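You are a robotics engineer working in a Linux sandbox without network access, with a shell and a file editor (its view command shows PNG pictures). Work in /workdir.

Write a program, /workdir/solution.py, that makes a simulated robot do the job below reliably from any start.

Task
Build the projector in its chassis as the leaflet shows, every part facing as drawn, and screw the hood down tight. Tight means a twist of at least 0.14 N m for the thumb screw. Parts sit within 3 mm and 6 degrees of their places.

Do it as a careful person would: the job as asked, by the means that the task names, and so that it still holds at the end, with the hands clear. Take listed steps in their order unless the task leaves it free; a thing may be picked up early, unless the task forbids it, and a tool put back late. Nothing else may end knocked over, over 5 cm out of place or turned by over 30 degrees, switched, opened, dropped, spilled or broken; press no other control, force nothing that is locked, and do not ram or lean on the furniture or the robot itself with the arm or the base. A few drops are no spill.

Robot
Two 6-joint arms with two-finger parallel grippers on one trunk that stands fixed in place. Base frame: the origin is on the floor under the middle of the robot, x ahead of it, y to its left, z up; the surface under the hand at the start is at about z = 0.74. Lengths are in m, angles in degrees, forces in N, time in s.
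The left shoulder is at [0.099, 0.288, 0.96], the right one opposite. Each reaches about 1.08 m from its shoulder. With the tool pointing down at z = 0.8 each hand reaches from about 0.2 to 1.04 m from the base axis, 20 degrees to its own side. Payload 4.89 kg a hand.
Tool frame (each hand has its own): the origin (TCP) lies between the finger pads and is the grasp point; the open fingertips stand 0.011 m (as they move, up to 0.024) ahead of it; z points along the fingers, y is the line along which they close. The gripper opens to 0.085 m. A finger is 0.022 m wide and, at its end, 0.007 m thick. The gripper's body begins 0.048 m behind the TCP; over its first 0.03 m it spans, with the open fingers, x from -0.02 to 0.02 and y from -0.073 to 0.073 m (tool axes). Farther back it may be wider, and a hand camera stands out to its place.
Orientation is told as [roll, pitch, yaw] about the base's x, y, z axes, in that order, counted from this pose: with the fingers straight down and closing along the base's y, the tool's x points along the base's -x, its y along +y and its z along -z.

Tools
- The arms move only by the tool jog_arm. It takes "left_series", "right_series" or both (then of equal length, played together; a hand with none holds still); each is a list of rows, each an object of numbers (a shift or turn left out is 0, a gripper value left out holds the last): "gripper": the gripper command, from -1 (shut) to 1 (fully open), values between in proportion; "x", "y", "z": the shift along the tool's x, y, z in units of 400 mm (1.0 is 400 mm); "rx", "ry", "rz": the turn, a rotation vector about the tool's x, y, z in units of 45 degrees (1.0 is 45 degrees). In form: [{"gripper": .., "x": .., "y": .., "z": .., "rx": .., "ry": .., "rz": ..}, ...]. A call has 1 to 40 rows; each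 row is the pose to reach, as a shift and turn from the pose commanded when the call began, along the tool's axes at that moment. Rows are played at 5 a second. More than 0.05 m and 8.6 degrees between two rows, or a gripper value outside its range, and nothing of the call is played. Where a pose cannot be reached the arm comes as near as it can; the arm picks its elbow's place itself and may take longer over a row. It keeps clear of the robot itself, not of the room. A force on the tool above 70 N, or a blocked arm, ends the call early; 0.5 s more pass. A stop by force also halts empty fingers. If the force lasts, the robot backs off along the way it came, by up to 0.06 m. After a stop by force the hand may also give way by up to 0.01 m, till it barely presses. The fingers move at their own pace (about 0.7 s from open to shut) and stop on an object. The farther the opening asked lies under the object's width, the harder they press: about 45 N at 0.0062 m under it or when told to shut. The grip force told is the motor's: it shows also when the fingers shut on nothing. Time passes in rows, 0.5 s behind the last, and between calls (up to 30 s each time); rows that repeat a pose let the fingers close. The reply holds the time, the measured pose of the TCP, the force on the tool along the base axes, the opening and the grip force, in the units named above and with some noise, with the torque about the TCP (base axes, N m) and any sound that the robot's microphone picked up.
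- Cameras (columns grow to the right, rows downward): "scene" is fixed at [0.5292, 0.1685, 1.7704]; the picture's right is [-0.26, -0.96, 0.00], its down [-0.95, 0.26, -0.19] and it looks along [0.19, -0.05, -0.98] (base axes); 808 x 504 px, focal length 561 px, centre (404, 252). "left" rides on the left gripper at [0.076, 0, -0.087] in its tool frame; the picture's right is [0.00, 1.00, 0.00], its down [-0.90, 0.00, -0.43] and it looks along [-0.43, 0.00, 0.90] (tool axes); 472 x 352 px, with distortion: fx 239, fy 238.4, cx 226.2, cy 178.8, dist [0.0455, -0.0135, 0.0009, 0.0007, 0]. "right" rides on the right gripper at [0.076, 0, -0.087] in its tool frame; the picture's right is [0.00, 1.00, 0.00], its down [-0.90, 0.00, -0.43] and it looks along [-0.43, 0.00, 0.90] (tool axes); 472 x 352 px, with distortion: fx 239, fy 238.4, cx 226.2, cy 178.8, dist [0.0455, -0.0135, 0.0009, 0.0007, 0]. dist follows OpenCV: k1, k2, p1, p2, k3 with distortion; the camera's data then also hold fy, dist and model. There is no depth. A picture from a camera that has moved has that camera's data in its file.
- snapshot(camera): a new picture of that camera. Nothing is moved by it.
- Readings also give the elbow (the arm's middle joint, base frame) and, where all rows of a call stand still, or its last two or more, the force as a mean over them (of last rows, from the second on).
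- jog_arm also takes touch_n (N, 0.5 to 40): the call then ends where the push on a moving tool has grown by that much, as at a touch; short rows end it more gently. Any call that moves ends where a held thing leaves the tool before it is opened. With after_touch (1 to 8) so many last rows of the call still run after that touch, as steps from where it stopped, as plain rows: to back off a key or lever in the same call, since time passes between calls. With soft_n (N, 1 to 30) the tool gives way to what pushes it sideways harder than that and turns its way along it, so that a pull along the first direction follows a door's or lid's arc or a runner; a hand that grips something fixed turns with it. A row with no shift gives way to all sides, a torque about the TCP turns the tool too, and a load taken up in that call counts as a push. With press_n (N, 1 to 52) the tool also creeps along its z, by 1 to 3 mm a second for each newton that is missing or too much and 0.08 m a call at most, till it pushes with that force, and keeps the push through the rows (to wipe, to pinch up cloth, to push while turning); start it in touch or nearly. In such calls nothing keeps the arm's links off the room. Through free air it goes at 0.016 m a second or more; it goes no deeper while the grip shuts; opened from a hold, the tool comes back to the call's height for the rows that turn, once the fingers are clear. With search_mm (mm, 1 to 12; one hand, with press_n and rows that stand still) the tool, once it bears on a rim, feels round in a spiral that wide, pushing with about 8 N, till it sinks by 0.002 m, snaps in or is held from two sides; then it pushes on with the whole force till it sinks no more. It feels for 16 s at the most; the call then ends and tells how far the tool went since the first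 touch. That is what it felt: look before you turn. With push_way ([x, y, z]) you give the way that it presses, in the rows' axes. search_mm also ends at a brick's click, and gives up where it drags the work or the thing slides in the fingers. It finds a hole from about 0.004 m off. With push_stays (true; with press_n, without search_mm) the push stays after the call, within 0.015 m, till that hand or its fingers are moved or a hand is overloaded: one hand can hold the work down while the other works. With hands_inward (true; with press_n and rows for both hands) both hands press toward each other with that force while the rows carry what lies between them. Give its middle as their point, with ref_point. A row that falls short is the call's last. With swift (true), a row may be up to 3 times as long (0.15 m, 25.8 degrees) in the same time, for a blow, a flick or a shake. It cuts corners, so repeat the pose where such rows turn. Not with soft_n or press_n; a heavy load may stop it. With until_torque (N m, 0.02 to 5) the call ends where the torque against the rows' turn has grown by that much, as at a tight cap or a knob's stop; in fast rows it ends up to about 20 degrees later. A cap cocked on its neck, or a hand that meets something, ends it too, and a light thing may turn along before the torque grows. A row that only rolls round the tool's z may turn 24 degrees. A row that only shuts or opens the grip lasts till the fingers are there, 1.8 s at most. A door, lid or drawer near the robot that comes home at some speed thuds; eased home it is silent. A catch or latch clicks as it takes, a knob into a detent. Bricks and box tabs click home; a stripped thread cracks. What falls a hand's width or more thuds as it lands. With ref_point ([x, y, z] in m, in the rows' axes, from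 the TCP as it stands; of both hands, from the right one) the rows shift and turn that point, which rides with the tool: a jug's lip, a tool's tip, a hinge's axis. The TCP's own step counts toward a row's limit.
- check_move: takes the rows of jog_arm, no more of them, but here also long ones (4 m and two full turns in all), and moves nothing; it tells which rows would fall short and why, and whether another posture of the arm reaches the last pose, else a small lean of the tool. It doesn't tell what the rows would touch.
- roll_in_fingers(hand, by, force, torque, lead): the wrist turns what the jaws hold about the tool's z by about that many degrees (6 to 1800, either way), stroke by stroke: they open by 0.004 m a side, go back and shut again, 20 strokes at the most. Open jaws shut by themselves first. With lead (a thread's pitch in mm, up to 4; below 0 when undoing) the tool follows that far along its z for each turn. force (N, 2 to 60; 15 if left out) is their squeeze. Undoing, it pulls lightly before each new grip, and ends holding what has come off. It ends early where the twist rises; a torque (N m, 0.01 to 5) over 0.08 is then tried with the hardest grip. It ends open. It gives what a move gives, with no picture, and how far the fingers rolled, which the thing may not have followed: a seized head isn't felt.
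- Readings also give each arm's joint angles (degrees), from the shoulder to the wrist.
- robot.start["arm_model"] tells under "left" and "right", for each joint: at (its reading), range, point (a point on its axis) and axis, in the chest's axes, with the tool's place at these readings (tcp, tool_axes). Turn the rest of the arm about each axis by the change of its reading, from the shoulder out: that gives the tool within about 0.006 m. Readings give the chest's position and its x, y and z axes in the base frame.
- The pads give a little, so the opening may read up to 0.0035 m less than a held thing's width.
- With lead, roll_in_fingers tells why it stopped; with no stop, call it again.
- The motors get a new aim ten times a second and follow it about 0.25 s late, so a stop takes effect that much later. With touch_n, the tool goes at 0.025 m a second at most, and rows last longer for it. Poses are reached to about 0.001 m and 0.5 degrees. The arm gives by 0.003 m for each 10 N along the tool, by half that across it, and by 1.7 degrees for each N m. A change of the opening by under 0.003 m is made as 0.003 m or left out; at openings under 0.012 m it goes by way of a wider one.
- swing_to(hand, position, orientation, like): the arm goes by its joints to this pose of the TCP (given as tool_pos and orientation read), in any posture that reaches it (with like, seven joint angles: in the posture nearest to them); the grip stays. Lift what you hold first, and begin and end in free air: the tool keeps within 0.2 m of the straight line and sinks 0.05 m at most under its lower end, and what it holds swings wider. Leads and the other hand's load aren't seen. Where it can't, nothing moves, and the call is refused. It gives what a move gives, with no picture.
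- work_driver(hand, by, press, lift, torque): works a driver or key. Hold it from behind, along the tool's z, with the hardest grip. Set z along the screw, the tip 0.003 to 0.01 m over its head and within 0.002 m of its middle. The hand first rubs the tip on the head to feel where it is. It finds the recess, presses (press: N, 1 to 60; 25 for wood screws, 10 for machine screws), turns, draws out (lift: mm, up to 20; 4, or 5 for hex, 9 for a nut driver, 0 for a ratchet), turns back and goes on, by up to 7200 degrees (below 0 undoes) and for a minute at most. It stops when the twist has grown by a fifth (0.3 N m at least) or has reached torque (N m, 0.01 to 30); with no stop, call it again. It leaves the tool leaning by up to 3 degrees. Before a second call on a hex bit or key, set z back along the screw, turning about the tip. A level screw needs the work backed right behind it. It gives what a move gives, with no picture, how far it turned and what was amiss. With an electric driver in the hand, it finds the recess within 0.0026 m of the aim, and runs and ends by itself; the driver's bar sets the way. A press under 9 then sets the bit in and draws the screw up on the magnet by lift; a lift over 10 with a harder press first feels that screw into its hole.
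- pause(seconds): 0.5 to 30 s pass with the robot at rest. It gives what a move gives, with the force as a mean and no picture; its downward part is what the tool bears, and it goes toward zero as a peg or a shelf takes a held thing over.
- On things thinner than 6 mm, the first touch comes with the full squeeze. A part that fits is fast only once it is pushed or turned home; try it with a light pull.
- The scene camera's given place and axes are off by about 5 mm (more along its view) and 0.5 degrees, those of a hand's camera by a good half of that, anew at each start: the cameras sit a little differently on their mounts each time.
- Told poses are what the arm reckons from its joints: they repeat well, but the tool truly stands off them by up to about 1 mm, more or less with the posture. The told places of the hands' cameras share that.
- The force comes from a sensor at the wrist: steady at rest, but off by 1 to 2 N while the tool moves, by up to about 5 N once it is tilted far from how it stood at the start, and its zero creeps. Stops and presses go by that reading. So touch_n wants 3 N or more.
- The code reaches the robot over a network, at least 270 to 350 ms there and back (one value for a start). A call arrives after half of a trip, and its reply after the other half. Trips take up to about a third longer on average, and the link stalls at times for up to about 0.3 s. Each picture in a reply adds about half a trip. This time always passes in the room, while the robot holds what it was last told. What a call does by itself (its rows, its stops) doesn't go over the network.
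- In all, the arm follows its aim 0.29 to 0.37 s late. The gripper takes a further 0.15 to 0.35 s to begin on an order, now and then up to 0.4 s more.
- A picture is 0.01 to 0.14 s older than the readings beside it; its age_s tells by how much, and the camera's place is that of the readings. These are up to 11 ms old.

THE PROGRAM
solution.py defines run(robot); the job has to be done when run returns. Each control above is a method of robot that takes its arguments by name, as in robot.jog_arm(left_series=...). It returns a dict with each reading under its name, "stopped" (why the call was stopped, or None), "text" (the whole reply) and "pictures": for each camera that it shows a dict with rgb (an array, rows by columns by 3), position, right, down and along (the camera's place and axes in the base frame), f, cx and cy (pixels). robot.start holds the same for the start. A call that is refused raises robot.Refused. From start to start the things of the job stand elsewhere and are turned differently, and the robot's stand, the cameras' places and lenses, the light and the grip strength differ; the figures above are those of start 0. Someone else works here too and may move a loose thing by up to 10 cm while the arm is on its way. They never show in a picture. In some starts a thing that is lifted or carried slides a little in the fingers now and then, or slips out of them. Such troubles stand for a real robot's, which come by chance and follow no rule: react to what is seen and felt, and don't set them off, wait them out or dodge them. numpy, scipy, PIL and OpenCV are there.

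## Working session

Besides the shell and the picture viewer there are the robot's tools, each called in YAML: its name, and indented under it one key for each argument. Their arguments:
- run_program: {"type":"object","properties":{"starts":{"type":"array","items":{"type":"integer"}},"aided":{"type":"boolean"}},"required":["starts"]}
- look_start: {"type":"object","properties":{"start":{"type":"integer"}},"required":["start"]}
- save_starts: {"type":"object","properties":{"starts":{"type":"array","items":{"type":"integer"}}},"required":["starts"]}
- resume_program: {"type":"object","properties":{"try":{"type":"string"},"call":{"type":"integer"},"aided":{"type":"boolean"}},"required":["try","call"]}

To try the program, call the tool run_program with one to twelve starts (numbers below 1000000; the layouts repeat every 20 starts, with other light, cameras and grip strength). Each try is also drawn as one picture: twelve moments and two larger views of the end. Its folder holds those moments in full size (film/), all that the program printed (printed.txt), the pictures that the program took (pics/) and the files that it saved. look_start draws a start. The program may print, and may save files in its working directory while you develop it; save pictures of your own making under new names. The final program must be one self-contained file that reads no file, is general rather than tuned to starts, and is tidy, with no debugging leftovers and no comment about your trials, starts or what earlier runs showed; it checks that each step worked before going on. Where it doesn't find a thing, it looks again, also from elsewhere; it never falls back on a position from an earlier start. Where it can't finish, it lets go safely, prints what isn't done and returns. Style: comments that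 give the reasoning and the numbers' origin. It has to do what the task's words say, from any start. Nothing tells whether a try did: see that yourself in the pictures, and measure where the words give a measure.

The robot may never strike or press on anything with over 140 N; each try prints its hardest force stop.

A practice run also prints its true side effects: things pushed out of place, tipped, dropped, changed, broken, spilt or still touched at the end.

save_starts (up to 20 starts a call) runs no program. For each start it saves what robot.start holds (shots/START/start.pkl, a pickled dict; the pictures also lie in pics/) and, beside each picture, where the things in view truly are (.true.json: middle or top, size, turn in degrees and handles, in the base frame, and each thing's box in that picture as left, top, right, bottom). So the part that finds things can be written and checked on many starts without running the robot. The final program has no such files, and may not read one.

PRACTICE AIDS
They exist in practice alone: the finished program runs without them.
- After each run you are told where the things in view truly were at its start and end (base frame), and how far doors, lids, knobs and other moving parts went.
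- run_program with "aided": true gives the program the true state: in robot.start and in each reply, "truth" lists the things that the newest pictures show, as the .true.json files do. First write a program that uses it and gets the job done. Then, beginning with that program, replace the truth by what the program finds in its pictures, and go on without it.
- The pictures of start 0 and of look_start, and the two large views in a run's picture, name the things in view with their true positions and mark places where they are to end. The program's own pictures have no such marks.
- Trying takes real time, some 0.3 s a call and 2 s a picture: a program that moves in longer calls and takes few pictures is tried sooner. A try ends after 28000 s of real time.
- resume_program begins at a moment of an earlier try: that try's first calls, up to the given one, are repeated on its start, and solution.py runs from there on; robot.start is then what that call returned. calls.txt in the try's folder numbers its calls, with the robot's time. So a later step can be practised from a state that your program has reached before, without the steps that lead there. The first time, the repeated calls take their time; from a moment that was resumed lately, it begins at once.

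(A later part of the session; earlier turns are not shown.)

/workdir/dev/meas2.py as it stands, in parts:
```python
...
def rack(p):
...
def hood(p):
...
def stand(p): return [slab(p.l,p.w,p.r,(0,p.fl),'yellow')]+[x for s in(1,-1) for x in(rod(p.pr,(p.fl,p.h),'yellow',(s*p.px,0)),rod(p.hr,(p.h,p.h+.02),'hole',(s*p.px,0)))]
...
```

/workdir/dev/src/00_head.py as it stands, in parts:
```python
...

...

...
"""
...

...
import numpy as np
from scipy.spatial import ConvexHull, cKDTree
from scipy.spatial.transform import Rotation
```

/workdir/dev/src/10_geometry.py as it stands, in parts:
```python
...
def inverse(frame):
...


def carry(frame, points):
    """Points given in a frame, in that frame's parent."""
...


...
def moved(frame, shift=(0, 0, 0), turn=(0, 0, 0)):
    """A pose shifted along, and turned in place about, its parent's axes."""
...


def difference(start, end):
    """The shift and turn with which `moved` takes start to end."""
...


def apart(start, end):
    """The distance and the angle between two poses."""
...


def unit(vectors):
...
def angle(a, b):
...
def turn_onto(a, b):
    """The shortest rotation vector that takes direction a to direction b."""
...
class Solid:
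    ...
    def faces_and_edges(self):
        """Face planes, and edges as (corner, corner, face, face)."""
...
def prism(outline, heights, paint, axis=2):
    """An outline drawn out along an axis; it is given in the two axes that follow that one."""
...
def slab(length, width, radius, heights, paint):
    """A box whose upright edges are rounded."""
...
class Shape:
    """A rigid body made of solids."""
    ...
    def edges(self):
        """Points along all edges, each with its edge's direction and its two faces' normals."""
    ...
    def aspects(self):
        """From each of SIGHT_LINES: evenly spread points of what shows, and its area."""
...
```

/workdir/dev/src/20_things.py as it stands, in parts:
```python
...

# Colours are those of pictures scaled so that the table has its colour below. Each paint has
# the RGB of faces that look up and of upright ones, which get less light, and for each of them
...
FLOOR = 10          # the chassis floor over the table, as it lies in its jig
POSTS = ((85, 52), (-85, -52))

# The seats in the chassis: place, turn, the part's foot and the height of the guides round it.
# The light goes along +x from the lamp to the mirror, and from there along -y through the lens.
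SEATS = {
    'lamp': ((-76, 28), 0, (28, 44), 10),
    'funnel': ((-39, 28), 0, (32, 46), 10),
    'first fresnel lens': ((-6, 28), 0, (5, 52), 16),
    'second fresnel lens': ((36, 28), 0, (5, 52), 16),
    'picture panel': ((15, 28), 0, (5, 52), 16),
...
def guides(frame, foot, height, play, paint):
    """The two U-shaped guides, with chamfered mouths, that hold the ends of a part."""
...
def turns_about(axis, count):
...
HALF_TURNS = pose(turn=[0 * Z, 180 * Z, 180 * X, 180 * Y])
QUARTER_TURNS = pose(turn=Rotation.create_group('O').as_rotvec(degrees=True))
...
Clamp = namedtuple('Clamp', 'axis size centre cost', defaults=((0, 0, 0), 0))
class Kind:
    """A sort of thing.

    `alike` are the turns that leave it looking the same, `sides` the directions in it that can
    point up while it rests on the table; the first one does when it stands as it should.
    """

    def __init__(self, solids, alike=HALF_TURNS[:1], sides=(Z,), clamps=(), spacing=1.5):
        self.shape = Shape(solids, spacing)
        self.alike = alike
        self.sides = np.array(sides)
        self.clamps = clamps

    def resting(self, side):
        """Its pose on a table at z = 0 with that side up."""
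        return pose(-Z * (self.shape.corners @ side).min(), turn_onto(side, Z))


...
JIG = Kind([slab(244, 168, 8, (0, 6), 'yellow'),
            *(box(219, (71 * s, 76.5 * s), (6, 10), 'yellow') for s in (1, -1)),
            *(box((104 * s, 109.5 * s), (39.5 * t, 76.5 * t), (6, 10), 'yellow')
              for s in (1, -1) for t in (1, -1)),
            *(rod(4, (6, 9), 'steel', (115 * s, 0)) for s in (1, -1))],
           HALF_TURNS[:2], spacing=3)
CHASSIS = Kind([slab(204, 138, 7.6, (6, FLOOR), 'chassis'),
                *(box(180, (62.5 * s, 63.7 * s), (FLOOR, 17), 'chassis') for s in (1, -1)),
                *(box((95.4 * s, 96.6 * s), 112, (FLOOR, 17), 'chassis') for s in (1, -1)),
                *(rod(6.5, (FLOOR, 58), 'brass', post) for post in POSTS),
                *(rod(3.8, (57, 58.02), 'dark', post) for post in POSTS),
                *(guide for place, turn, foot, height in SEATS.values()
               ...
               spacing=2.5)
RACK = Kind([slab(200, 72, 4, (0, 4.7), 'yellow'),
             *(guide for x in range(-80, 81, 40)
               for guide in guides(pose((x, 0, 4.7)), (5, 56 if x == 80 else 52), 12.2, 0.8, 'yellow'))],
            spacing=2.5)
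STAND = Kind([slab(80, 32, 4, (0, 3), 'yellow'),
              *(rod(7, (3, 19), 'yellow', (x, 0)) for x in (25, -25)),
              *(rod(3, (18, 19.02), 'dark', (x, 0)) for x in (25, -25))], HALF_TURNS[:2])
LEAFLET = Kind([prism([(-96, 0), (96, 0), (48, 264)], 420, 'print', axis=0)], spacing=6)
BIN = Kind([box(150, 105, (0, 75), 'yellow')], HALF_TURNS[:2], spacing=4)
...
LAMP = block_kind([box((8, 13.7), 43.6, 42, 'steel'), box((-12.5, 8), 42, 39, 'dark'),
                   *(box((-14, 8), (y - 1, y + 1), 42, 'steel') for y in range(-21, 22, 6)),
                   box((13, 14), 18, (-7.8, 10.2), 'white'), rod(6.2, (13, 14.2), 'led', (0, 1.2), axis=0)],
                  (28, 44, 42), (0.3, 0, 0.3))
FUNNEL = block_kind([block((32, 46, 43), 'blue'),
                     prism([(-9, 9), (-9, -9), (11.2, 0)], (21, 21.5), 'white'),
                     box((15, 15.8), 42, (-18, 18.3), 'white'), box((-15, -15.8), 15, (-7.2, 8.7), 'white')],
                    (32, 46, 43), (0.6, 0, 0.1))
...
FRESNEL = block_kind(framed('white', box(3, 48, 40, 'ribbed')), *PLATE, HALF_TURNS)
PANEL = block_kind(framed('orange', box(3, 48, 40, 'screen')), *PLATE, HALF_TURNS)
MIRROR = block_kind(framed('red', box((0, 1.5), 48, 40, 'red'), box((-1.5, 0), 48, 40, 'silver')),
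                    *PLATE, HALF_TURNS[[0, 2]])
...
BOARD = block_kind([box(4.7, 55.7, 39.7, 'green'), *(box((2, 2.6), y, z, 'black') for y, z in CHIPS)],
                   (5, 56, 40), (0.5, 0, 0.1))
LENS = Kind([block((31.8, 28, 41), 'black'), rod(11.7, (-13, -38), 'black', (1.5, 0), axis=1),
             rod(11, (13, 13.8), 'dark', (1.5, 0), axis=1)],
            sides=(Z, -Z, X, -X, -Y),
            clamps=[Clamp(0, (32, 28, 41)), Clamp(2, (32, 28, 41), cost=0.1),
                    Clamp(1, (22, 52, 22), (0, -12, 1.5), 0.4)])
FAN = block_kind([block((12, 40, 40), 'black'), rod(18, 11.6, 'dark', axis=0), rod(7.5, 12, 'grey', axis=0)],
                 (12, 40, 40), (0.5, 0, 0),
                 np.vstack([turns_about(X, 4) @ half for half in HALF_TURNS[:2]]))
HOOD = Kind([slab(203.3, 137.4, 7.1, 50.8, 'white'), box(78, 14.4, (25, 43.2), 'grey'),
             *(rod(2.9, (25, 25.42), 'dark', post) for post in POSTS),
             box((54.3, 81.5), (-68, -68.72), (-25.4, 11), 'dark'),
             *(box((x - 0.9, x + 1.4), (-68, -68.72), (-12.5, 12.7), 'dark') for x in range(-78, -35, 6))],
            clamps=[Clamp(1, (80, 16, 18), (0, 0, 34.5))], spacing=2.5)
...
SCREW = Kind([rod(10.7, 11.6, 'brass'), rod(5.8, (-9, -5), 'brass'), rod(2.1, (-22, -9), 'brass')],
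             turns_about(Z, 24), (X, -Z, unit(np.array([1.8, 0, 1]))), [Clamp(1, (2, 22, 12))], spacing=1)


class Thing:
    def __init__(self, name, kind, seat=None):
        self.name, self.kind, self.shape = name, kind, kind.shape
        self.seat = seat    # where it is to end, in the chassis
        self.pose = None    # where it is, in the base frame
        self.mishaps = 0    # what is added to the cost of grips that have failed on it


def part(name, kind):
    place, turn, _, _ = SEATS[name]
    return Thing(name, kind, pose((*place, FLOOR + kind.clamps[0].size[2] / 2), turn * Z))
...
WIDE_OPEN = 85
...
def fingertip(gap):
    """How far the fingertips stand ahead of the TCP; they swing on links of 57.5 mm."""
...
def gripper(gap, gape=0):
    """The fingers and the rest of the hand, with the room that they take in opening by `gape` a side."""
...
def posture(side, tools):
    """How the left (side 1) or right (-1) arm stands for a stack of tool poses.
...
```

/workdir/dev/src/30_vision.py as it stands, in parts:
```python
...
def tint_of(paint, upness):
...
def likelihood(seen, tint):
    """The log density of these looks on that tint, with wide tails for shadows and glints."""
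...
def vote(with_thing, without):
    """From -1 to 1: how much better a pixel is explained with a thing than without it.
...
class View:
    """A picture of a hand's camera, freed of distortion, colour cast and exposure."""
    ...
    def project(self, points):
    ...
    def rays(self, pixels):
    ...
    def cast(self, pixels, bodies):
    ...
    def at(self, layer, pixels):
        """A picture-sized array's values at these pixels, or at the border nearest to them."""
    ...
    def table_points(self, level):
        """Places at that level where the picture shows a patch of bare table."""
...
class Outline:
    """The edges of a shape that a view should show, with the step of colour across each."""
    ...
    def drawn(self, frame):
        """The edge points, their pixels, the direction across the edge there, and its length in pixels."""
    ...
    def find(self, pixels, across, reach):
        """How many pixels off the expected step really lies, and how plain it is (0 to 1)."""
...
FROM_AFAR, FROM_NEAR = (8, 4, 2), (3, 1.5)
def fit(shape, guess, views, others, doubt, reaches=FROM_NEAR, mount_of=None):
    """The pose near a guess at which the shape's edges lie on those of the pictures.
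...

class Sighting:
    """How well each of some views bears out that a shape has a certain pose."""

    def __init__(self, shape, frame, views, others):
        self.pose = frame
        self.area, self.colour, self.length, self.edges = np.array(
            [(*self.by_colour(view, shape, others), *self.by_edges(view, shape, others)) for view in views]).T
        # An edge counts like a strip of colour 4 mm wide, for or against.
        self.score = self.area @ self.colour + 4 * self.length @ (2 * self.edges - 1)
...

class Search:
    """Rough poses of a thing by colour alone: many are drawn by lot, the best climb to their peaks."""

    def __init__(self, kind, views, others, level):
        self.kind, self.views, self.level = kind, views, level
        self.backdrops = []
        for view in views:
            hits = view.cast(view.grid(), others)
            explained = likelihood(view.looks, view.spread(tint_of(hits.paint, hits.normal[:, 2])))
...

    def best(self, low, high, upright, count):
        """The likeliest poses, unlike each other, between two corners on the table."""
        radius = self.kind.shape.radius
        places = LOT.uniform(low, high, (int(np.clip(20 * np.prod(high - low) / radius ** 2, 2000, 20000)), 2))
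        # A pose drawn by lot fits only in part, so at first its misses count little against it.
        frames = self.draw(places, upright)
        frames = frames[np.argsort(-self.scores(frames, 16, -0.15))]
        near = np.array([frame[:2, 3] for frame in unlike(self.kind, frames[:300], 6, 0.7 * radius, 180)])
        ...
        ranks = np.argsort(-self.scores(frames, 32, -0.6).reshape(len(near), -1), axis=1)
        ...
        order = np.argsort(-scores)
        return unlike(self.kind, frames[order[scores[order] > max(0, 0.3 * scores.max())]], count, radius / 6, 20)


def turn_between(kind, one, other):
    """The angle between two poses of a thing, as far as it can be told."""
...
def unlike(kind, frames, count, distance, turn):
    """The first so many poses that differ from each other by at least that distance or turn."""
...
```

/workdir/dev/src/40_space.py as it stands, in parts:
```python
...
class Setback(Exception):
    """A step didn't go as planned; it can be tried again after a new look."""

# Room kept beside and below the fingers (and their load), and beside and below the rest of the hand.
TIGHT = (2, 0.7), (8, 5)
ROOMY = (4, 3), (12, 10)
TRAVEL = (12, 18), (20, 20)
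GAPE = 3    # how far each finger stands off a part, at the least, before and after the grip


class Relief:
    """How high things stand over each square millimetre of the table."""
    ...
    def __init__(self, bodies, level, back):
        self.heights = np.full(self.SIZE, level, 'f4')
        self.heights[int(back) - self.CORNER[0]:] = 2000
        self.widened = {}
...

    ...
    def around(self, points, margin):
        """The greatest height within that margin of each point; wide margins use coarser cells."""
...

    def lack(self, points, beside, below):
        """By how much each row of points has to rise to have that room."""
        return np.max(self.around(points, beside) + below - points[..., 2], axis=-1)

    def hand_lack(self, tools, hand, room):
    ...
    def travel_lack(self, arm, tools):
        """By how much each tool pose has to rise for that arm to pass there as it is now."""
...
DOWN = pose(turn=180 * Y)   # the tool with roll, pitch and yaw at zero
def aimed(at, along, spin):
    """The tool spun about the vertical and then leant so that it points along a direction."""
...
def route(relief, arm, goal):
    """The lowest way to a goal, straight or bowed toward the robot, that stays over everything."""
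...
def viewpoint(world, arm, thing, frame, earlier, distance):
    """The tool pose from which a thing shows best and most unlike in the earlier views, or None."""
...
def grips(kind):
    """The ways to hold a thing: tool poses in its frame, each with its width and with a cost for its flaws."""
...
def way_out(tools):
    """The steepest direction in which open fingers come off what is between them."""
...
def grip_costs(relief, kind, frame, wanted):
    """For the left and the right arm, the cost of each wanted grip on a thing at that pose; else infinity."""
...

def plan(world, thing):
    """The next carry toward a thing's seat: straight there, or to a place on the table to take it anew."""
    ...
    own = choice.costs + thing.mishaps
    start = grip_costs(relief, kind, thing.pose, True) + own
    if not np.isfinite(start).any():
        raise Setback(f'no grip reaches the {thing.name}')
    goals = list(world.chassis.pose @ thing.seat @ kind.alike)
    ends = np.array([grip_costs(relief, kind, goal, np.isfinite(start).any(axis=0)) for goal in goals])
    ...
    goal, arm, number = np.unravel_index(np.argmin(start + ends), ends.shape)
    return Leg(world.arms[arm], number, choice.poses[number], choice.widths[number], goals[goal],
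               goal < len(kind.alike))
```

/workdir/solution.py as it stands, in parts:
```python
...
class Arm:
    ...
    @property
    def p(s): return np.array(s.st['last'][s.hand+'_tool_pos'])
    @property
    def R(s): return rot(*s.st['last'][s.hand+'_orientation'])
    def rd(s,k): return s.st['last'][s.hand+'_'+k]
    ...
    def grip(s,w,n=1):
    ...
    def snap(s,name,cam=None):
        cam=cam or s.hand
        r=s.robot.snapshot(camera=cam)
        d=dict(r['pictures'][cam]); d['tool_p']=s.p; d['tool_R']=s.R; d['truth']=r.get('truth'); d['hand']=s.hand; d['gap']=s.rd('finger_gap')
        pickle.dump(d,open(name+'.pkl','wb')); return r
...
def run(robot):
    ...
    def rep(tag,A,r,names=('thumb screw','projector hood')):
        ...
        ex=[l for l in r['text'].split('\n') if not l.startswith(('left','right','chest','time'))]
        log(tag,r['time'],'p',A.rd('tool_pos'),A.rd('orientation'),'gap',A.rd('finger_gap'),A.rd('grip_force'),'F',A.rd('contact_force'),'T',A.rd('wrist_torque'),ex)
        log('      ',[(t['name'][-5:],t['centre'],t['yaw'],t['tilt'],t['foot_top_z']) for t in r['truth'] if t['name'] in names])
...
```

```bash
cd /workdir/dev/src; cat > 50_arm.py <<'EOF'
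# ---------------------------------------------------------------------------
# One arm, and what is known of the table
# ---------------------------------------------------------------------------

SQUEEZE = 7     # an opening this far under a part's width gives the full grip


class Arm:
    def __init__(self, robot, readings, name, side):
        self.robot, self.readings, self.name, self.side = robot, readings, name, side
        self.mount = pose()     # how the camera sits off its told pose
        self.gain = np.ones(3)  # what undoes the camera's colour cast and exposure
        self.load = None        # the thing in the fingers,
        self.hold = None        # its pose in the tool frame,
        self.width = None       # and the opening with which it was gripped

    def reading(self, name):
        return np.array(self.readings[f'{self.name}_{name}'], float)

    @property
    def pose(self):
        turn = Rotation.from_euler('xyz', self.reading('orientation'), degrees=True)
        return pose(1000 * self.reading('tool_pos'), turn.as_rotvec(degrees=True)) @ DOWN

    @property
    def gap(self):
        return 1000 * float(self.reading('finger_gap'))

    def call(self, control, **arguments):
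        """Works a control, keeps the readings, and notices if the load is gone."""
        before = self.pose
        try:
            reply = control(**arguments)
        except self.robot.Refused as refusal:
            raise Setback(f'the {self.name} arm refuses: {refusal}') from refusal
        self.readings.update(reply)
        if self.load:
            self.load.pose = self.pose @ self.hold
            if 'left the tool' in (reply['stopped'] or '') or self.gap < self.width - 3:
                thing, self.load = self.load, None
                # What falls from a moving hand topples forward, if at all.
                thing.pose = moved(thing.pose, turn=20 * np.cross(Z, unit(self.pose[:3, 3] - before[:3, 3])))
                thing.astray = True
                raise Setback(f'the {thing.name} has slipped out of the fingers')
        return reply

    def jog(self, tools, **options):
        """Plays tool poses as rows; two more at the end let the arm, which lags, come to rest."""
        steps = [np.concatenate(difference(pose(), inverse(self.pose) @ tool)) for tool in tools]
        rows = [dict(zip(('x', 'y', 'z', 'rx', 'ry', 'rz'), (step / np.repeat([400, 45], 3)).tolist()))
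                for step in steps]
        return self.call(self.robot.jog_arm, **{f'{self.name}_series': rows + 2 * rows[-1:]}, **options)

    def paced(self, path, stride):
        """Poses along a path from here, at most a stride and a row's turn apart."""
        path = [self.pose, *path]
        marks = np.cumsum([0] + [max(np.array(apart(*pair)) / (stride, 8)) + 1e-6 for pair in zip(path, path[1:])])
        tools = []
        for place in np.interp(np.linspace(0, marks[-1], int(marks[-1]) + 2)[1:-1], marks, range(len(path))):
            shift, turn = difference(path[int(place)], path[int(place) + 1])
            tools.append(moved(path[int(place)], place % 1 * shift, place % 1 * turn))
        return tools + path[-1:]

    def follow(self, path, stride=None):
        """Moves along a path through free air, more slowly with a load."""
        tools = self.paced(path, stride or (25 if self.load else 42))
        # A call is kept short of the half turn at which a rotation vector flips.
        for first in range(0, len(tools), 20):
            rows = tools[first:first + 20]
            reply = self.jog(rows)
            if max(apart(self.pose, rows[-1])) > 8:
                raise Setback(f'the {self.name} arm is held up: {reply["stopped"] or "out of reach"}')

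    def settle(self, goal):
        """Takes out what a move has left over; under 0.3 mm or degrees the joints' friction wins."""
        for _ in range(2):
            if max(apart(self.pose, goal)) > 0.3:
                self.jog(self.paced([goal], 5))

    def feel(self, goal, stride, force=5):
        """Goes straight toward a goal till it meets that force, and tells how far short it stopped."""
        self.jog(self.paced([goal], max(stride, apart(self.pose, goal)[0] / 36)), touch_n=force)
        return apart(self.pose, goal)[0]

    def wriggle_down(self, force, radius):
        """Presses straight down while feeling round for the way in."""
        self.jog([self.pose] * 3, press_n=force, search_mm=radius, push_way=(-self.pose[2, :3]).tolist())

    def open_to(self, gap):
        if abs(self.gap - gap) > 1.5:
            command = float(np.clip(2 * gap / WIDE_OPEN - 1, -1, 1))
            self.call(self.robot.jog_arm, **{f'{self.name}_series': [{'gripper': command}]})

    def let_go(self, gape):
        """Opens by so much a side and draws the fingers off."""
        self.load = None
        self.open_to(self.gap + 2 * gape)
        self.follow([moved(self.pose, 35 * way_out(self.pose))], 8)

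    def view(self):
        return View(self.robot.snapshot(camera=self.name)['pictures'][self.name], self)


class World:
    """The things of the job, as far as they have been found."""

    def __init__(self, robot):
        readings = dict(robot.start)
        self.arms = [Arm(robot, readings, 'left', 1), Arm(robot, readings, 'right', -1)]
        self.level = 740    # the table's height as the task gives it, till it has been measured
        self.table = None   # the outline of the table top
        self.jig, self.chassis, self.rack = Thing('jig', JIG), Thing('chassis', CHASSIS), Thing('rack', RACK)
        self.leaflet, self.stand, self.bin = Thing('leaflet', LEAFLET), Thing('stand', STAND), Thing('bin', BIN)
        # The parts stand in the order of the leaflet's steps.
        self.parts = [Thing(name, kind, self.chassis, pose((*place, FLOOR + kind.clamps[0].size[2] / 2), turn * Z))
                      for (name, (place, turn, _, _)), kind
                      in zip(SEATS.items(), (LAMP, FUNNEL, FRESNEL, FRESNEL, PANEL, MIRROR, LENS, BOARD, FAN))]
        self.hood = Thing('hood', HOOD, self.chassis, pose((0, 0, FLOOR + HOOD_HEIGHT / 2)))
        self.screws = [Thing(f'{rank} thumb screw', SCREW, self.hood, pose((*post, SCREW_HOME + THREAD_LENGTH)))
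                       for rank, post in zip(('first', 'second'), POSTS)]
        self.loose = [*self.parts, self.hood, *self.screws]
        self.things = [self.jig, self.chassis, self.rack, self.leaflet, self.stand, self.bin, *self.loose]
        self.last_relief = None, None

    def placed(self, *but):
        return [(thing.shape, thing.pose) for thing in self.things if thing.pose is not None and thing not in but]

    def bodies(self, *but):
        """All that may show in a picture, except these things."""
        return self.placed(*but) + [(self.table, pose(self.level * Z))]

    def relief(self, *but):
        """The heights of all that stands on the table, except these things."""
        bodies = self.placed(*but, *(arm.load for arm in self.arms))
        state = b''.join(frame.tobytes() for _, frame in bodies)
        if state != self.last_relief[0]:
            # The leaflet stands at the back of the table; behind it comes the wall.
            back = 1350 if self.leaflet.pose is None else carry(self.leaflet.pose, LEAFLET.shape.corners)[:, 0].max()
            self.last_relief = state, Relief(bodies, self.level, back)
        return self.last_relief[1]

    def inland(self, points):
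        """How far points lie inside the table's edge."""
        planes = self.table.solids[0].faces_and_edges[0]
        planes = planes[np.abs(planes[:, 2]) < 0.5]
        return -(points @ planes[:, :3].T + planes[:, 3]).max(axis=-1)

    def free_spots(self, thing):
        """Bare places with room for a thing and a hand, those best in reach of both arms first."""
        spots = np.stack(np.meshgrid(range(440, 900, 15), range(-600, 600, 15), [self.level]), axis=-1).reshape(-1, 3)
        relief, radius = self.relief(thing), int(thing.shape.radius)
        room = sum((relief.around(spots, radius + spare) < self.level + 1) * (self.inland(spots) > radius + 15)
                   for spare in (4, 15, 30, 50)).astype(float)
        cost = np.linalg.norm((spots - (560, 0, self.level)) / (150, 100, 1), axis=1) - 1.2 * room
        return [frame[:3, 3] for frame in unlike(thing.kind, pose(spots[room > 0][np.argsort(cost[room > 0])][:400]),
                                                 2, 120, 180)]

    def resting_places(self, thing):
        """Poses in which a thing could be put down on the table."""
        turned = [spin @ thing.kind.resting(side) for side in thing.kind.sides[:thing.kind.steady]
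                  for spin in turns_about(Z, 8)]
        return [pose(spot) @ frame for spot in self.free_spots(thing) for frame in unlike(thing.kind, turned, 48, 99, 20)]
EOF
cat > 60_job.py <<'EOF'
# ---------------------------------------------------------------------------
# Looking
# ---------------------------------------------------------------------------

HIGH = 1080     # a hand at this height clears the leaflet, the tallest thing on the table
# Places (x, y, pitch) from which the left hand sees its half of the table; the right one mirrors them.
LOOKOUTS = ((540, 400, 0), (770, 400, 0), (860, 330, -20), (730, 100, -10), (540, 120, 0))

# How far a guessed pose may be off: x, y, z and the turns about them.
ANYHOW = (10, 10, 10, 10, 10, 10)
UPRIGHT = (10, 10, 2, 0.1, 0.1, 10)


class Scout:
    """Moves the hands about and keeps the world up to date with their cameras."""

    def __init__(self, world):
        self.world = world
        self.arm = world.arms[0]    # the arm at work; the other one waits at its side

    def raised(self, arm, tool):
        """The tool pose, lifted to where the hand can come and go."""
        return moved(tool, max(0, self.world.relief().travel_lack(arm, tool[None])[0] + 0.5) * Z)

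    def park(self, arm):
        home = aimed((450, 620 * arm.side, HIGH), -Z, 0)
        if apart(arm.pose, home)[0] > 20:
            arm.follow(route(self.world.relief(), arm, home))

    def travel(self, arm, goal):
        for other in self.world.arms:
            if other is not arm:
                self.park(other)
        self.arm = arm
        arm.follow(route(self.world.relief(), arm, goal))

    def view(self):
        """A picture from where the hand is. Things that it misses in their places are marked as astray."""
        view = self.arm.view()
        for thing in self.world.loose:
            if thing.pose is not None and thing is not self.arm.load:
                area, votes = colour_support(view, thing.shape, thing.pose, self.world.bodies(thing))
                thing.astray |= bool(area > 0.25 * thing.shape.aspects.area.mean() and votes < -0.1)
        return view

    def look_at(self, thing, frame, earlier=(), distance=None):
        """One more view of a thing at that pose, by the arm at work if it gets there."""
        for arm in sorted(self.world.arms, key=lambda arm: arm is not self.arm):
            arm.open_to(WIDE_OPEN)
            tool = viewpoint(self.world, arm, thing, frame, earlier, distance or 150 + 0.7 * thing.shape.radius)
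            if tool is not None:
                self.travel(arm, tool)
                return self.view()
        raise Setback(f'no camera gets near the {thing.name}')

    def survey(self, scatter=0):
        """Views of the whole table; with scatter, from other places than before."""
        views = []
        for arm, (x, y, pitch) in itertools.product(self.world.arms, LOOKOUTS):
            back, aside, spin = LOT.uniform((0, -scatter, -scatter), scatter)
            arm.open_to(WIDE_OPEN)
            self.travel(arm, aimed((x - back, y * arm.side + aside, HIGH), -pose(turn=pitch * Y)[:3, 2], spin))
            views.append(self.view())
        return views

    def sighting(self, thing, guess, views, doubt=ANYHOW):
        """The thing fitted to the views near a guess."""
        kind, others = thing.kind, self.world.bodies(thing)
        frame = fit(kind.shape, guess, views, others, doubt, FROM_AFAR)
        if kind is SCREW:
            # Its turn about its own axis doesn't show; the grips want its y level.
            frame = frame @ pose(turn=np.degrees(np.arctan2(frame[2, 1], frame[2, 0])) * Z)
        side = frame[:3, :3] @ kind.sides[np.argmax(kind.sides @ frame[2, :3])]
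        # What is level as nearly as the pictures can tell, half a millimetre at its rim, is taken to be so.
        if angle(side, Z) < np.degrees(0.9 / kind.shape.radius):
            frame, doubt = moved(frame, turn=turn_onto(side, Z)), UPRIGHT
        return Sighting(kind.shape, fit(kind.shape, frame, views, others, doubt, FROM_NEAR[1:]), views, others)

    def contest(self, thing, best, views, doubt=ANYHOW):
        """The best of a sighting and its likeliest flips, and by how much it leads the next."""
        kind, others = thing.kind, self.world.bodies(thing)
        size = np.ptp(kind.shape.corners, axis=0)
        flips = [best.pose @ turn for turn in QUARTER_TURNS if np.abs(np.abs(turn[:3, :3]) @ size - size).max() < 10
                 and (doubt is ANYHOW or turn[2, 2] > 0.9)]
        field = [best] + [Sighting(kind.shape, fit(kind.shape, flip, views, others, doubt), views, others)
                          for flip in unlike(kind, [best.pose] + flips, 24, 1, 30)[1:]]
        field.sort(key=lambda sighting: -sighting.score)
        lead = field[0].score - field[1].score if len(field) > 1 else np.inf
        return best if field[0] is best else self.sighting(thing, field[0].pose, views, doubt), lead

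    def spot(self, thing, views):
        """Finds a thing that stands somewhere on the table in the views of a survey."""
        corners = self.world.table.corners[:, :2]
        search = Search(thing.kind, views, self.world.bodies(thing), self.world.level)
        found = [self.sighting(thing, guess, views, UPRIGHT)
                 for guess in search.best(corners.min(axis=0), corners.max(axis=0), True, 3)]
        if found:
            best, _ = self.contest(thing, max(found, key=lambda sighting: sighting.score), views, UPRIGHT)
            if best.likely:
                thing.pose = best.pose

    def study(self, thing, guess):
        """Looks at a guess from several sides till the thing's pose is certain; returns the views, or None."""
        views, best = [self.look_at(thing, guess)], None
        while len(views) < 5:
            views.append(self.look_at(thing, guess, views))
            best = self.sighting(thing, guess, views)
            if not best.sure:
                search = Search(thing.kind, views, self.world.bodies(thing), self.world.level)
                near = search.best(guess[:2, 3] - 40, guess[:2, 3] + 40, False, 5)
                best = max([best] + [self.sighting(thing, frame, views) for frame in near], key=lambda s: s.score)
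            if best.score < 0:
                return None
            best, lead = self.contest(thing, best, views)
            guess = best.pose
            if best.sure and lead > CLEAR_LEAD:
                break
        if not best.sure:
            return None
        # Of poses that look alike, the one turned least from the last known is the likeliest.
        known = guess if thing.pose is None or thing.kind is SCREW else thing.pose
        thing.pose, thing.astray = min(guess @ thing.kind.alike, key=lambda frame: apart(frame, known)[1]), False
        return views

    def guesses(self, thing):
        """Where a thing may be: where it was, near there, or anywhere on the table."""
        world = self.world
        if thing.pose is not None:
            if not thing.astray:
                yield thing.pose
            below = moved(thing.pose, (world.level + 20 - thing.pose[2, 3]) * Z)
            views = []
            for _ in range(3):
                views.append(self.look_at(thing, below, views, 280))
            yield from Search(thing.kind, views, world.bodies(thing), world.level).best(
                below[:2, 3] - 160, below[:2, 3] + 160, False, 3, thing.shape.radius)
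        corners = world.table.corners[:, :2]
        yield from Search(thing.kind, self.survey(40), world.bodies(thing), world.level).best(
            corners.min(axis=0), corners.max(axis=0), False, 4, thing.shape.radius)

    def locate(self, thing):
        """Finds a thing exactly, wherever it is now, and returns the close views of it."""
        for guess in self.guesses(thing):
            views = self.study(thing, guess)
            if views:
                return views
        raise Setback(f'the {thing.name} is nowhere to be seen')

    def refit(self, thing, views):
        """Corrects the pose of the chassis or hood, which have a little play, as the arm at work sees it."""
        others = self.world.bodies(thing)
        frame = fit(thing.shape, thing.pose, views, others, (2, 2, 0.7, 0.1, 0.1, 1), (5, 2.5, 1.5))
        if Sighting(thing.shape, frame, views, others).likely:
            thing.pose = frame

    def calibrate(self, arm):
        """Learns how an arm's camera sits: only then do views of the jig from all sides agree."""
        jig, views = self.world.jig, []
        self.arm = arm
        for _ in range(6):
            views.append(self.look_at(jig, jig.pose, views))
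        views = [view for view in views if view.arm is arm]
        for reaches in ((12, 8, 5, 3), (2, 1.5)):
            jig.pose = fit(JIG.shape, jig.pose, views, self.world.bodies(jig), (10, 10, 10, 0.2, 0.2, 5), reaches, arm)
            self.world.level = jig.pose[2, 3]
            self.world.chassis.pose = max((self.sighting(self.world.chassis, guess, views, UPRIGHT)
                                           for guess in jig.pose @ JIG.alike), key=lambda s: s.score).pose

    def sort_plates(self, plates):
        """Tells by their colours which plate stands in which slot of the rack, and which way round."""
        world, views = self.world, []
        self.arm = world.arms[0 if world.rack.pose[1, 3] > 0 else 1]
        for _ in range(3):
            views.append(self.look_at(world.rack, world.rack.pose, views))
        slots = [world.rack.pose @ pose((x, 0, RACK_FLOOR)) for x in RACK_SLOTS]
        choices = np.array([[slot @ plate.kind.resting(Z) @ HALF_TURNS[:2] for slot in slots] for plate in plates])
        scores = np.array([[[sum(np.prod(colour_support(view, plate.shape, frame, world.bodies())) for view in views)
                             for frame in facings] for facings in row] for plate, row in zip(plates, choices)])
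        for i, slot in zip(*linear_sum_assignment(-scores.max(axis=2))):
            plates[i].pose = choices[i, slot, scores[i, slot].argmax()]
        world.rack.pose = self.sighting(world.rack, world.rack.pose, views, UPRIGHT).pose

    def take_stock(self):
        """Finds the table and everything on it."""
        world = self.world
        for arm in world.arms:
            arm.follow([moved(arm.pose, (HIGH - arm.pose[2, 3]) * Z)])
        views = []
        # The hands go lower only when the tall things are known.
        for scatter in (0, 40, 40):
            views += self.survey(scatter)
            points = np.vstack([view.table_points(world.level) for view in views])[:, :2].astype('f4')
            world.table = Shape([prism(cv2.boxPoints(cv2.minAreaRect(points)), (-30, 0), 'table')])
            large = [world.leaflet, world.hood, world.jig, world.rack]
            for thing in large:
                if thing.pose is None:
                    self.spot(thing, views)
            if all(thing.pose is not None for thing in large):
                break
        else:
            raise Setback('the leaflet, hood, jig or rack is nowhere to be seen')
        world.chassis.pose = world.jig.pose
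        for thing in (world.bin, world.stand):
            self.spot(thing, views)
        for arm in reversed(world.arms):
            self.calibrate(arm)
        plates = [part for part in world.parts if part.kind in (FRESNEL, PANEL, MIRROR, BOARD)]
        self.sort_plates(plates)
        # Of two things in one colour the larger comes first, lest the smaller be seen in it.
        for thing in world.loose:
            if thing.pose is None:
                self.spot(thing, views)
                thing.astray = thing.pose is None


# ---------------------------------------------------------------------------
# Building
# ---------------------------------------------------------------------------

class Builder:
    def __init__(self, robot):
        self.world = World(robot)
        self.scout = Scout(self.world)

    def gape(self, thing, tool, width):
        """How far the fingers can stand off a thing in this place."""
        relief = self.world.relief(thing)
        return next((gape for gape in (8, 5) if relief.hand_lack(tool[None], gripper(width, gape), TIGHT) <= 0), GAPE)

    def take(self, thing, leg, views):
        """Grips a thing and draws it out of its place."""
        arm, scout = leg.arm, self.scout

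        def approach(back):
            tool = thing.pose @ leg.grip
            return moved(tool, back * way_out(tool))

        gape = self.gape(thing, approach(0), leg.width)
        arm.open_to(leg.width + 2 * gape)
        scout.travel(arm, scout.raised(arm, approach(35)))
        # A last look from straight above shows whether it is still there.
        view = scout.view()
        last = scout.sighting(thing, thing.pose, views + [view])
        if thing.astray or not last.sure or apart(last.pose, thing.pose)[0] > 3:
            raise Setback(f'the {thing.name} has been moved')
        if apart(last.pose, thing.pose)[1] < 5:
            thing.pose = last.pose
        if arm.feel(approach(35), 5) > 4 or arm.feel(approach(0), 4) > 3:
            arm.follow([approach(35)], 8)
            raise Mishap(f'the fingers meet something on their way to the {thing.name}')
        # The pads centre and square the thing; along them it stays as the hand has really come to stand.
        shift, turn = difference(pose(), inverse(arm.pose) @ approach(0))
        arm.open_to(leg.width - SQUEEZE)
        if abs(arm.gap - leg.width) > 2:
            arm.let_go(max(gape + (leg.width - arm.gap) / 2, 2))
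            raise Mishap(f'the fingers have not closed on the {thing.name} as they should')
        arm.load, arm.width = thing, arm.gap
        arm.hold = pose(shift * (1, 0, 1), turn * (0, 1, 0)) @ inverse(leg.grip)
        arm.follow([moved(arm.pose, 35 * way_out(arm.pose))], 8)

    def check_hold(self, arm, view):
        """Corrects the load's pose in the fingers by a picture."""
        thing = arm.load
        others = self.world.bodies(thing)
        # One picture tells little about the distance, so the grip is trusted unless the load has plainly slid.
        kept = Sighting(thing.shape, fit(thing.shape, thing.pose, [view], others, (0.3,) * 6), [view], others)
        slid = max((Sighting(thing.shape, fit(thing.shape, moved(thing.pose, -drop * Z), [view], others,
                                              (1, 1, 4, 3, 3, 3), FROM_AFAR), [view], others)
                    for drop in (0, 5, 10, 15)), key=lambda sighting: sighting.score)
        thing.pose = slid.pose if slid.score > kept.score + 0.1 * abs(slid.score) else kept.pose
        arm.hold = inverse(arm.pose) @ thing.pose

    def put(self, thing, leg):
        """Carries the load to the leg's goal, lowers it till it stands, and lets go."""
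        arm, scout, goal = leg.arm, self.scout, leg.goal
        scout.travel(arm, scout.raised(arm, goal @ inverse(arm.hold)))
        view = scout.view()
        self.check_hold(arm, view)
        if leg.final and thing.kind is not HOOD:
            seat = inverse(thing.holder.pose) @ goal
            scout.refit(thing.holder, [view])
            goal = thing.holder.pose @ seat
        tool = goal @ inverse(arm.hold)
        mouth = self.world.relief().lack(carry(goal, thing.shape.skin), 2, 3)
        if arm.feel(moved(tool, mouth * Z), 5) < 4:
            arm.settle(moved(tool, mouth * Z))
            arm.feel(moved(tool, -3 * Z), 1.5, 6)
        if leg.final and arm.pose[2, 3] > tool[2, 3] + 1.5:
            arm.wriggle_down(8, 3)
        if arm.pose[2, 3] > tool[2, 3] + 2.5:
            raise Mishap(f'the {thing.name} does not go down')
        arm.let_go(self.gape(thing, arm.pose, leg.width))

    def seated(self, thing):
        """Whether a thing is in its seat, within about half of what the task allows."""
        seat = thing.holder.pose @ thing.seat
        return apart(thing.pose, seat)[0] < 1.8 and turn_between(thing.kind, seat, thing.pose) < (9 if thing.kind is SCREW else 3.5)

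    def install(self, thing):
        """Brings a thing to its seat, whatever happens to it on the way."""
        world, scout = self.world, self.scout
        scout.arm = world.arms[0 if thing.pose is None or thing.pose[1, 3] + world.chassis.pose[1, 3] > 0 else 1]
        for _ in range(10):
            leg = None
            try:
                views = scout.locate(thing)
                if apart(thing.pose, thing.holder.pose @ thing.seat)[0] < 10:
                    scout.refit(thing.holder, views)
                    if self.seated(thing):
                        return
                leg = plan(world, thing, scout.arm)
                if leg.arm is not scout.arm:
                    scout.arm = leg.arm
                    views = scout.locate(thing)
                    leg = plan(world, thing, scout.arm)
                self.take(thing, leg, views)
                self.put(thing, leg)
            except Setback as setback:
                print(f'Trying again: {setback}.')
                if leg and leg.arm.load:
                    raise
        raise Setback(f'the {thing.name} does not get to its seat')

    def tighten(self, screw):
        arm, scout = self.scout.arm, self.scout
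        head = carry(self.world.hood.pose, screw.seat[:3, 3])
        tools = np.array([aimed(head + (fingertip(22) - 4) * Z, -Z, spin) for spin in range(0, 360, 15)])
        tool = tools[np.argmin(np.abs(posture(arm.side, tools).roll))]
        arm.open_to(36)
        scout.travel(arm, scout.raised(arm, tool))
        arm.feel(tool, 4)
        arm.settle(tool)
        for _ in range(3):
            reply = arm.call(arm.robot.roll_in_fingers, hand=arm.name, by=1200, lead=PITCH, torque=0.2)
            if reply['stopped']:
                break
        arm.let_go(3)
        scout.locate(screw)

    def build(self):
        self.scout.take_stock()
        for thing in self.world.loose:
            self.install(thing)
            print(f'The {thing.name} is in its seat.')
        for screw in self.world.screws:
            self.tighten(screw)


def run(robot):
    Builder(robot).build()
EOF
python - <<'EOF'
import re
s=open('00_head.py').read()
s=s.replace("from scipy.spatial import","from scipy.optimize import linear_sum_assignment\nfrom scipy.spatial import",1)
open('00_head.py','w').write(s)
s=open('20_things.py').read()
a=s.index('class Thing:');b=s.index('# ----',a)
s=s[:a]+'''class Thing:
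    def __init__(self, name, kind, holder=None, seat=None):
        self.name, self.kind, self.shape = name, kind, kind.shape
        self.holder, self.seat = holder, seat   # what it belongs in, and its pose there
        self.pose = None        # where it was last known to be, in the base frame
        self.astray = False     # whether it is known to be there no more
        self.mishaps = 0        # what is added to the cost of grips that have failed on it


'''+s[b:]
s=s.replace("POSTS = ((85, 52), (-85, -52))\n","""POSTS = ((85, 52), (-85, -52))
RACK_FLOOR, RACK_SLOTS = 4.7, (-80, -40, 0, 40, 80)
HOOD_HEIGHT = 51
PITCH, THREAD_LENGTH = 0.8, 5       # M5; a screw drops into its post till this much is left to turn
SCREW_HOME = HOOD_HEIGHT / 2 + 9    # the middle of a tight screw's head over that of the hood
""")
s=s.replace("""RACK = Kind([slab(200, 72, 4, (0, 4.7), 'yellow'),
             *(guide for x in range(-80, 81, 40)
               for guide in guides(pose((x, 0, 4.7)), (5, 56 if x == 80 else 52), 12.2, 0.8, 'yellow'))],""","""RACK = Kind([slab(200, 72, 4, (0, RACK_FLOOR), 'yellow'),
             *(guide for x in RACK_SLOTS
               for guide in guides(pose((x, 0, RACK_FLOOR)), (5, 56 if x == 80 else 52), 12.2, 0.8, 'yellow'))],""")
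s=s.replace("""    point up while it rests on the table; the first one does when it stands as it should.
""","""    point up while it rests on the table; the first one does when it stands as it should, and
    the first `steady` of them are fit to put it down on.
""").replace("clamps=(), spacing=1.5):","clamps=(), spacing=1.5, steady=6):").replace("        self.sides = np.array(sides)\n","        self.sides, self.steady = np.array(sides), steady\n").replace("[Clamp(1, (2, 22, 12))], spacing=1)","[Clamp(1, (2, 22, 12))],\n             spacing=1, steady=1)")
open('20_things.py','w').write(s)

s=open('30_vision.py').read()
a=s.index('class Sighting:');b=s.index('class Search:')
s=s[:a]+'''def colour_support(view, shape, frame, others):
    """The area of a shape that a view should show, and the mean vote of the pixels there."""
    corners = np.clip(view.project(carry(frame, shape.corners)), 0, view.size - 1)
    low, high = corners.min(axis=0), corners.max(axis=0)
    pixels = np.stack(np.meshgrid(*np.linspace(low, high, 50).T), axis=-1).reshape(-1, 2)
    own = cast(view.eye, view.rays(pixels), [(shape, frame)])
    covered = own.distance < view.at(view.clear, pixels)
    pixels, own = pixels[covered], Hits(*(column[covered] for column in own))
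    rest = view.cast(pixels, others)
    shows = own.distance < rest.distance + 2
    if not shows.any():
        return 0, 0
    seen = view.at(view.looks, pixels)
    votes = vote(*(likelihood(seen, tint_of(hits.paint, hits.normal[:, 2])) for hits in (own, rest)))
    depth = own.distance[shows] * (view.rays(pixels[shows]) @ view.pose[:3, 2])
    return np.prod((high - low) / 49) * np.sum((depth / view.focal) ** 2), votes[shows].mean()


def edge_support(view, shape, frame, others):
    """The length of a shape's edges that a view should show, and the share of it that does."""
    outline = Outline(view, shape, frame, others)
    if not len(outline.index):
        return 0, 0
    _, pixels, across, length = outline.drawn(frame)
    offset, _ = outline.find(pixels, across, 3)
    # Faint edges may get lost in a blurred picture, so they weigh less.
    weight = length * np.minimum(np.linalg.norm(outline.step, axis=1) / 60, 1)
    millimetres = np.linalg.norm(view.eye - frame[:3, 3]) / view.focal
    return weight.sum() * millimetres, np.average(1 / (1 + (offset / 1.2) ** 4), weights=weight + 1e-9)


CLEAR_LEAD = 150    # in a sighting's score: about what the lamp's diode or a board's chip adds to it


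class Sighting:
    """How well some views bear out that a shape has a certain pose."""

    def __init__(self, shape, frame, views, others):
        self.pose = frame
        area, votes, length, share = np.array([(*colour_support(view, shape, frame, others),
                                                *edge_support(view, shape, frame, others)) for view in views]).T
        # An edge counts like a strip of colour 4 mm wide, for or against.
        self.score = area @ votes + 4 * length @ (2 * share - 1)
        self.votes, self.share = area @ votes / max(area.sum(), 1), length @ share / max(length.sum(), 1)
        self.worst = share[length >= 0.4 * length.max()].min()
        self.likely = self.votes > 0.1 and self.share > 0.35
        self.sure = self.votes > 0.1 and self.share > 0.65 and self.worst > 0.45


'''+s[b:]
s=s.replace('''    def best(self, low, high, upright, count):
        """The likeliest poses, unlike each other, between two corners on the table."""''','''    def best(self, low, high, upright, count, spacing=None):
        """The likeliest poses between two corners on the table; with a spacing, one to a place."""''')
s=s.replace('''        return unlike(self.kind, frames[order[scores[order] > max(0, 0.3 * scores.max())]], count, radius / 6, 20)
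''','''        frames = frames[order[scores[order] > max(0, 0.3 * scores.max())]]
        return unlike(self.kind, frames, count, *((spacing, 180) if spacing else (radius / 6, 20)))
''')
open('30_vision.py','w').write(s)

s=open('40_space.py').read()
s=s.replace('''# Room kept beside''','''class Mishap(Setback):
    """A setback that may well come again with the same grip."""


# Room kept beside''')
s=s.replace('''GAPE = 3 ''','''CRUISE = 57     # loose things may have been moved unseen, so a travelling hand reckons with this height
GAPE = 3 ''')
s=s.replace('''        self.heights = np.full(self.SIZE, level, 'f4')
''','''        self.level = level
        self.heights = np.full(self.SIZE, level, 'f4')
''')
s=s.replace('''    def lack(self, points, beside, below):
        """By how much each row of points has to rise to have that room."""
        return np.max(self.around(points, beside) + below - points[..., 2], axis=-1)
''','''    def lack(self, points, beside, below, least=0):
        """By how much each row of points has to rise to have that room over things at least so high."""
        return np.max(np.maximum(self.around(points, beside), self.level + least) + below - points[..., 2], axis=-1)
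''')
s=s.replace("TRAVEL = (12, 18), (20, 20)\nCRUISE = 57     # loose things may have been moved unseen, so a travelling hand reckons with this height\n","# Loose things may have been moved unseen, so a travelling hand reckons with the hood's height everywhere.\nTRAVEL = (12, 18, 55), (20, 20, 55)\n")
s=s.replace("def plan(world, thing):","def plan(world, thing, at_work):").replace("""    start = grip_costs(relief, kind, thing.pose, True) + own
""","""    start = grip_costs(relief, kind, thing.pose, True) + own + [[0.3 * (arm is not at_work)] for arm in world.arms]
""").replace("goals = list(world.chassis.pose @ thing.seat @ kind.alike)","seats = goals = [thing.holder.pose @ thing.seat @ turn for turn in kind.alike if turn[2, 2] > 0.9]").replace("""goals[goal],
               goal < len(kind.alike))""","goals[goal], goal < len(seats))")
open('40_space.py','w').write(s)
EOF
cat > ../build.py <<'EOF'
"""build.py [harness options...]: concatenates src into solution.py; with arguments, appends the practice harness."""
import sys,glob
src='\n\n'.join(open(f).read().rstrip()+'\n' for f in sorted(glob.glob('/workdir/dev/src/*.py')))
src=src.replace('import Rotation\n\n\nX, Y','import Rotation\n\nX, Y')
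open('/workdir/dev/sol.py','w').write(src)
if len(sys.argv)>1 and sys.argv[1]!='final':
    src+='\n\nOPT=dict('+','.join(sys.argv[2:])+')\n'+open('/workdir/dev/harness.py').read()
if len(sys.argv)>1: open('/workdir/solution.py','w').write(src)
compile(src,'s','exec'); print(len(src.splitlines()),'lines')
EOF
cat > ../harness.py <<'EOF'
# ---- practice harness ----
import pickle, sys, time, traceback, functools
_LOG=open(OPT.get('log','log.txt'),'w'); _S=dict(n=0,t=0,truth={},pics=0)
def log(*a): _LOG.write(f"[{_S['n']:3d} {_S['t']:5.0f}s c{time.process_time():4.0f}] "+' '.join(str(x) for x in a)+'\n'); _LOG.flush()
_print=print
def print(*a): log('PRINT',*a)
def ps(T):
    if T is None: return 'None'
    e=Rotation.from_matrix(T[:3,:3]).as_rotvec(degrees=True); return '(%.1f %.1f %.1f|%.1f %.1f %.1f)'%(*T[:3,3],*e)
NAMES={'lamp':'lamp','funnel':'funnel','fresnel':'fresnel','panel':'panel','mirror':'mirror','unit':'unit','board':'board','fan':'fan','hood':'hood','screw':'screw','chassis':'chassis','leaflet':'leaflet'}
def truth_of(thing,T=None):
    T=thing.pose if T is None else T
    key=[k for k in NAMES if k in thing.name]
    c=[t for n,ts in _S['truth'].items() if key and key[0] in n for t in ts]
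    if not c or T is None: return ''
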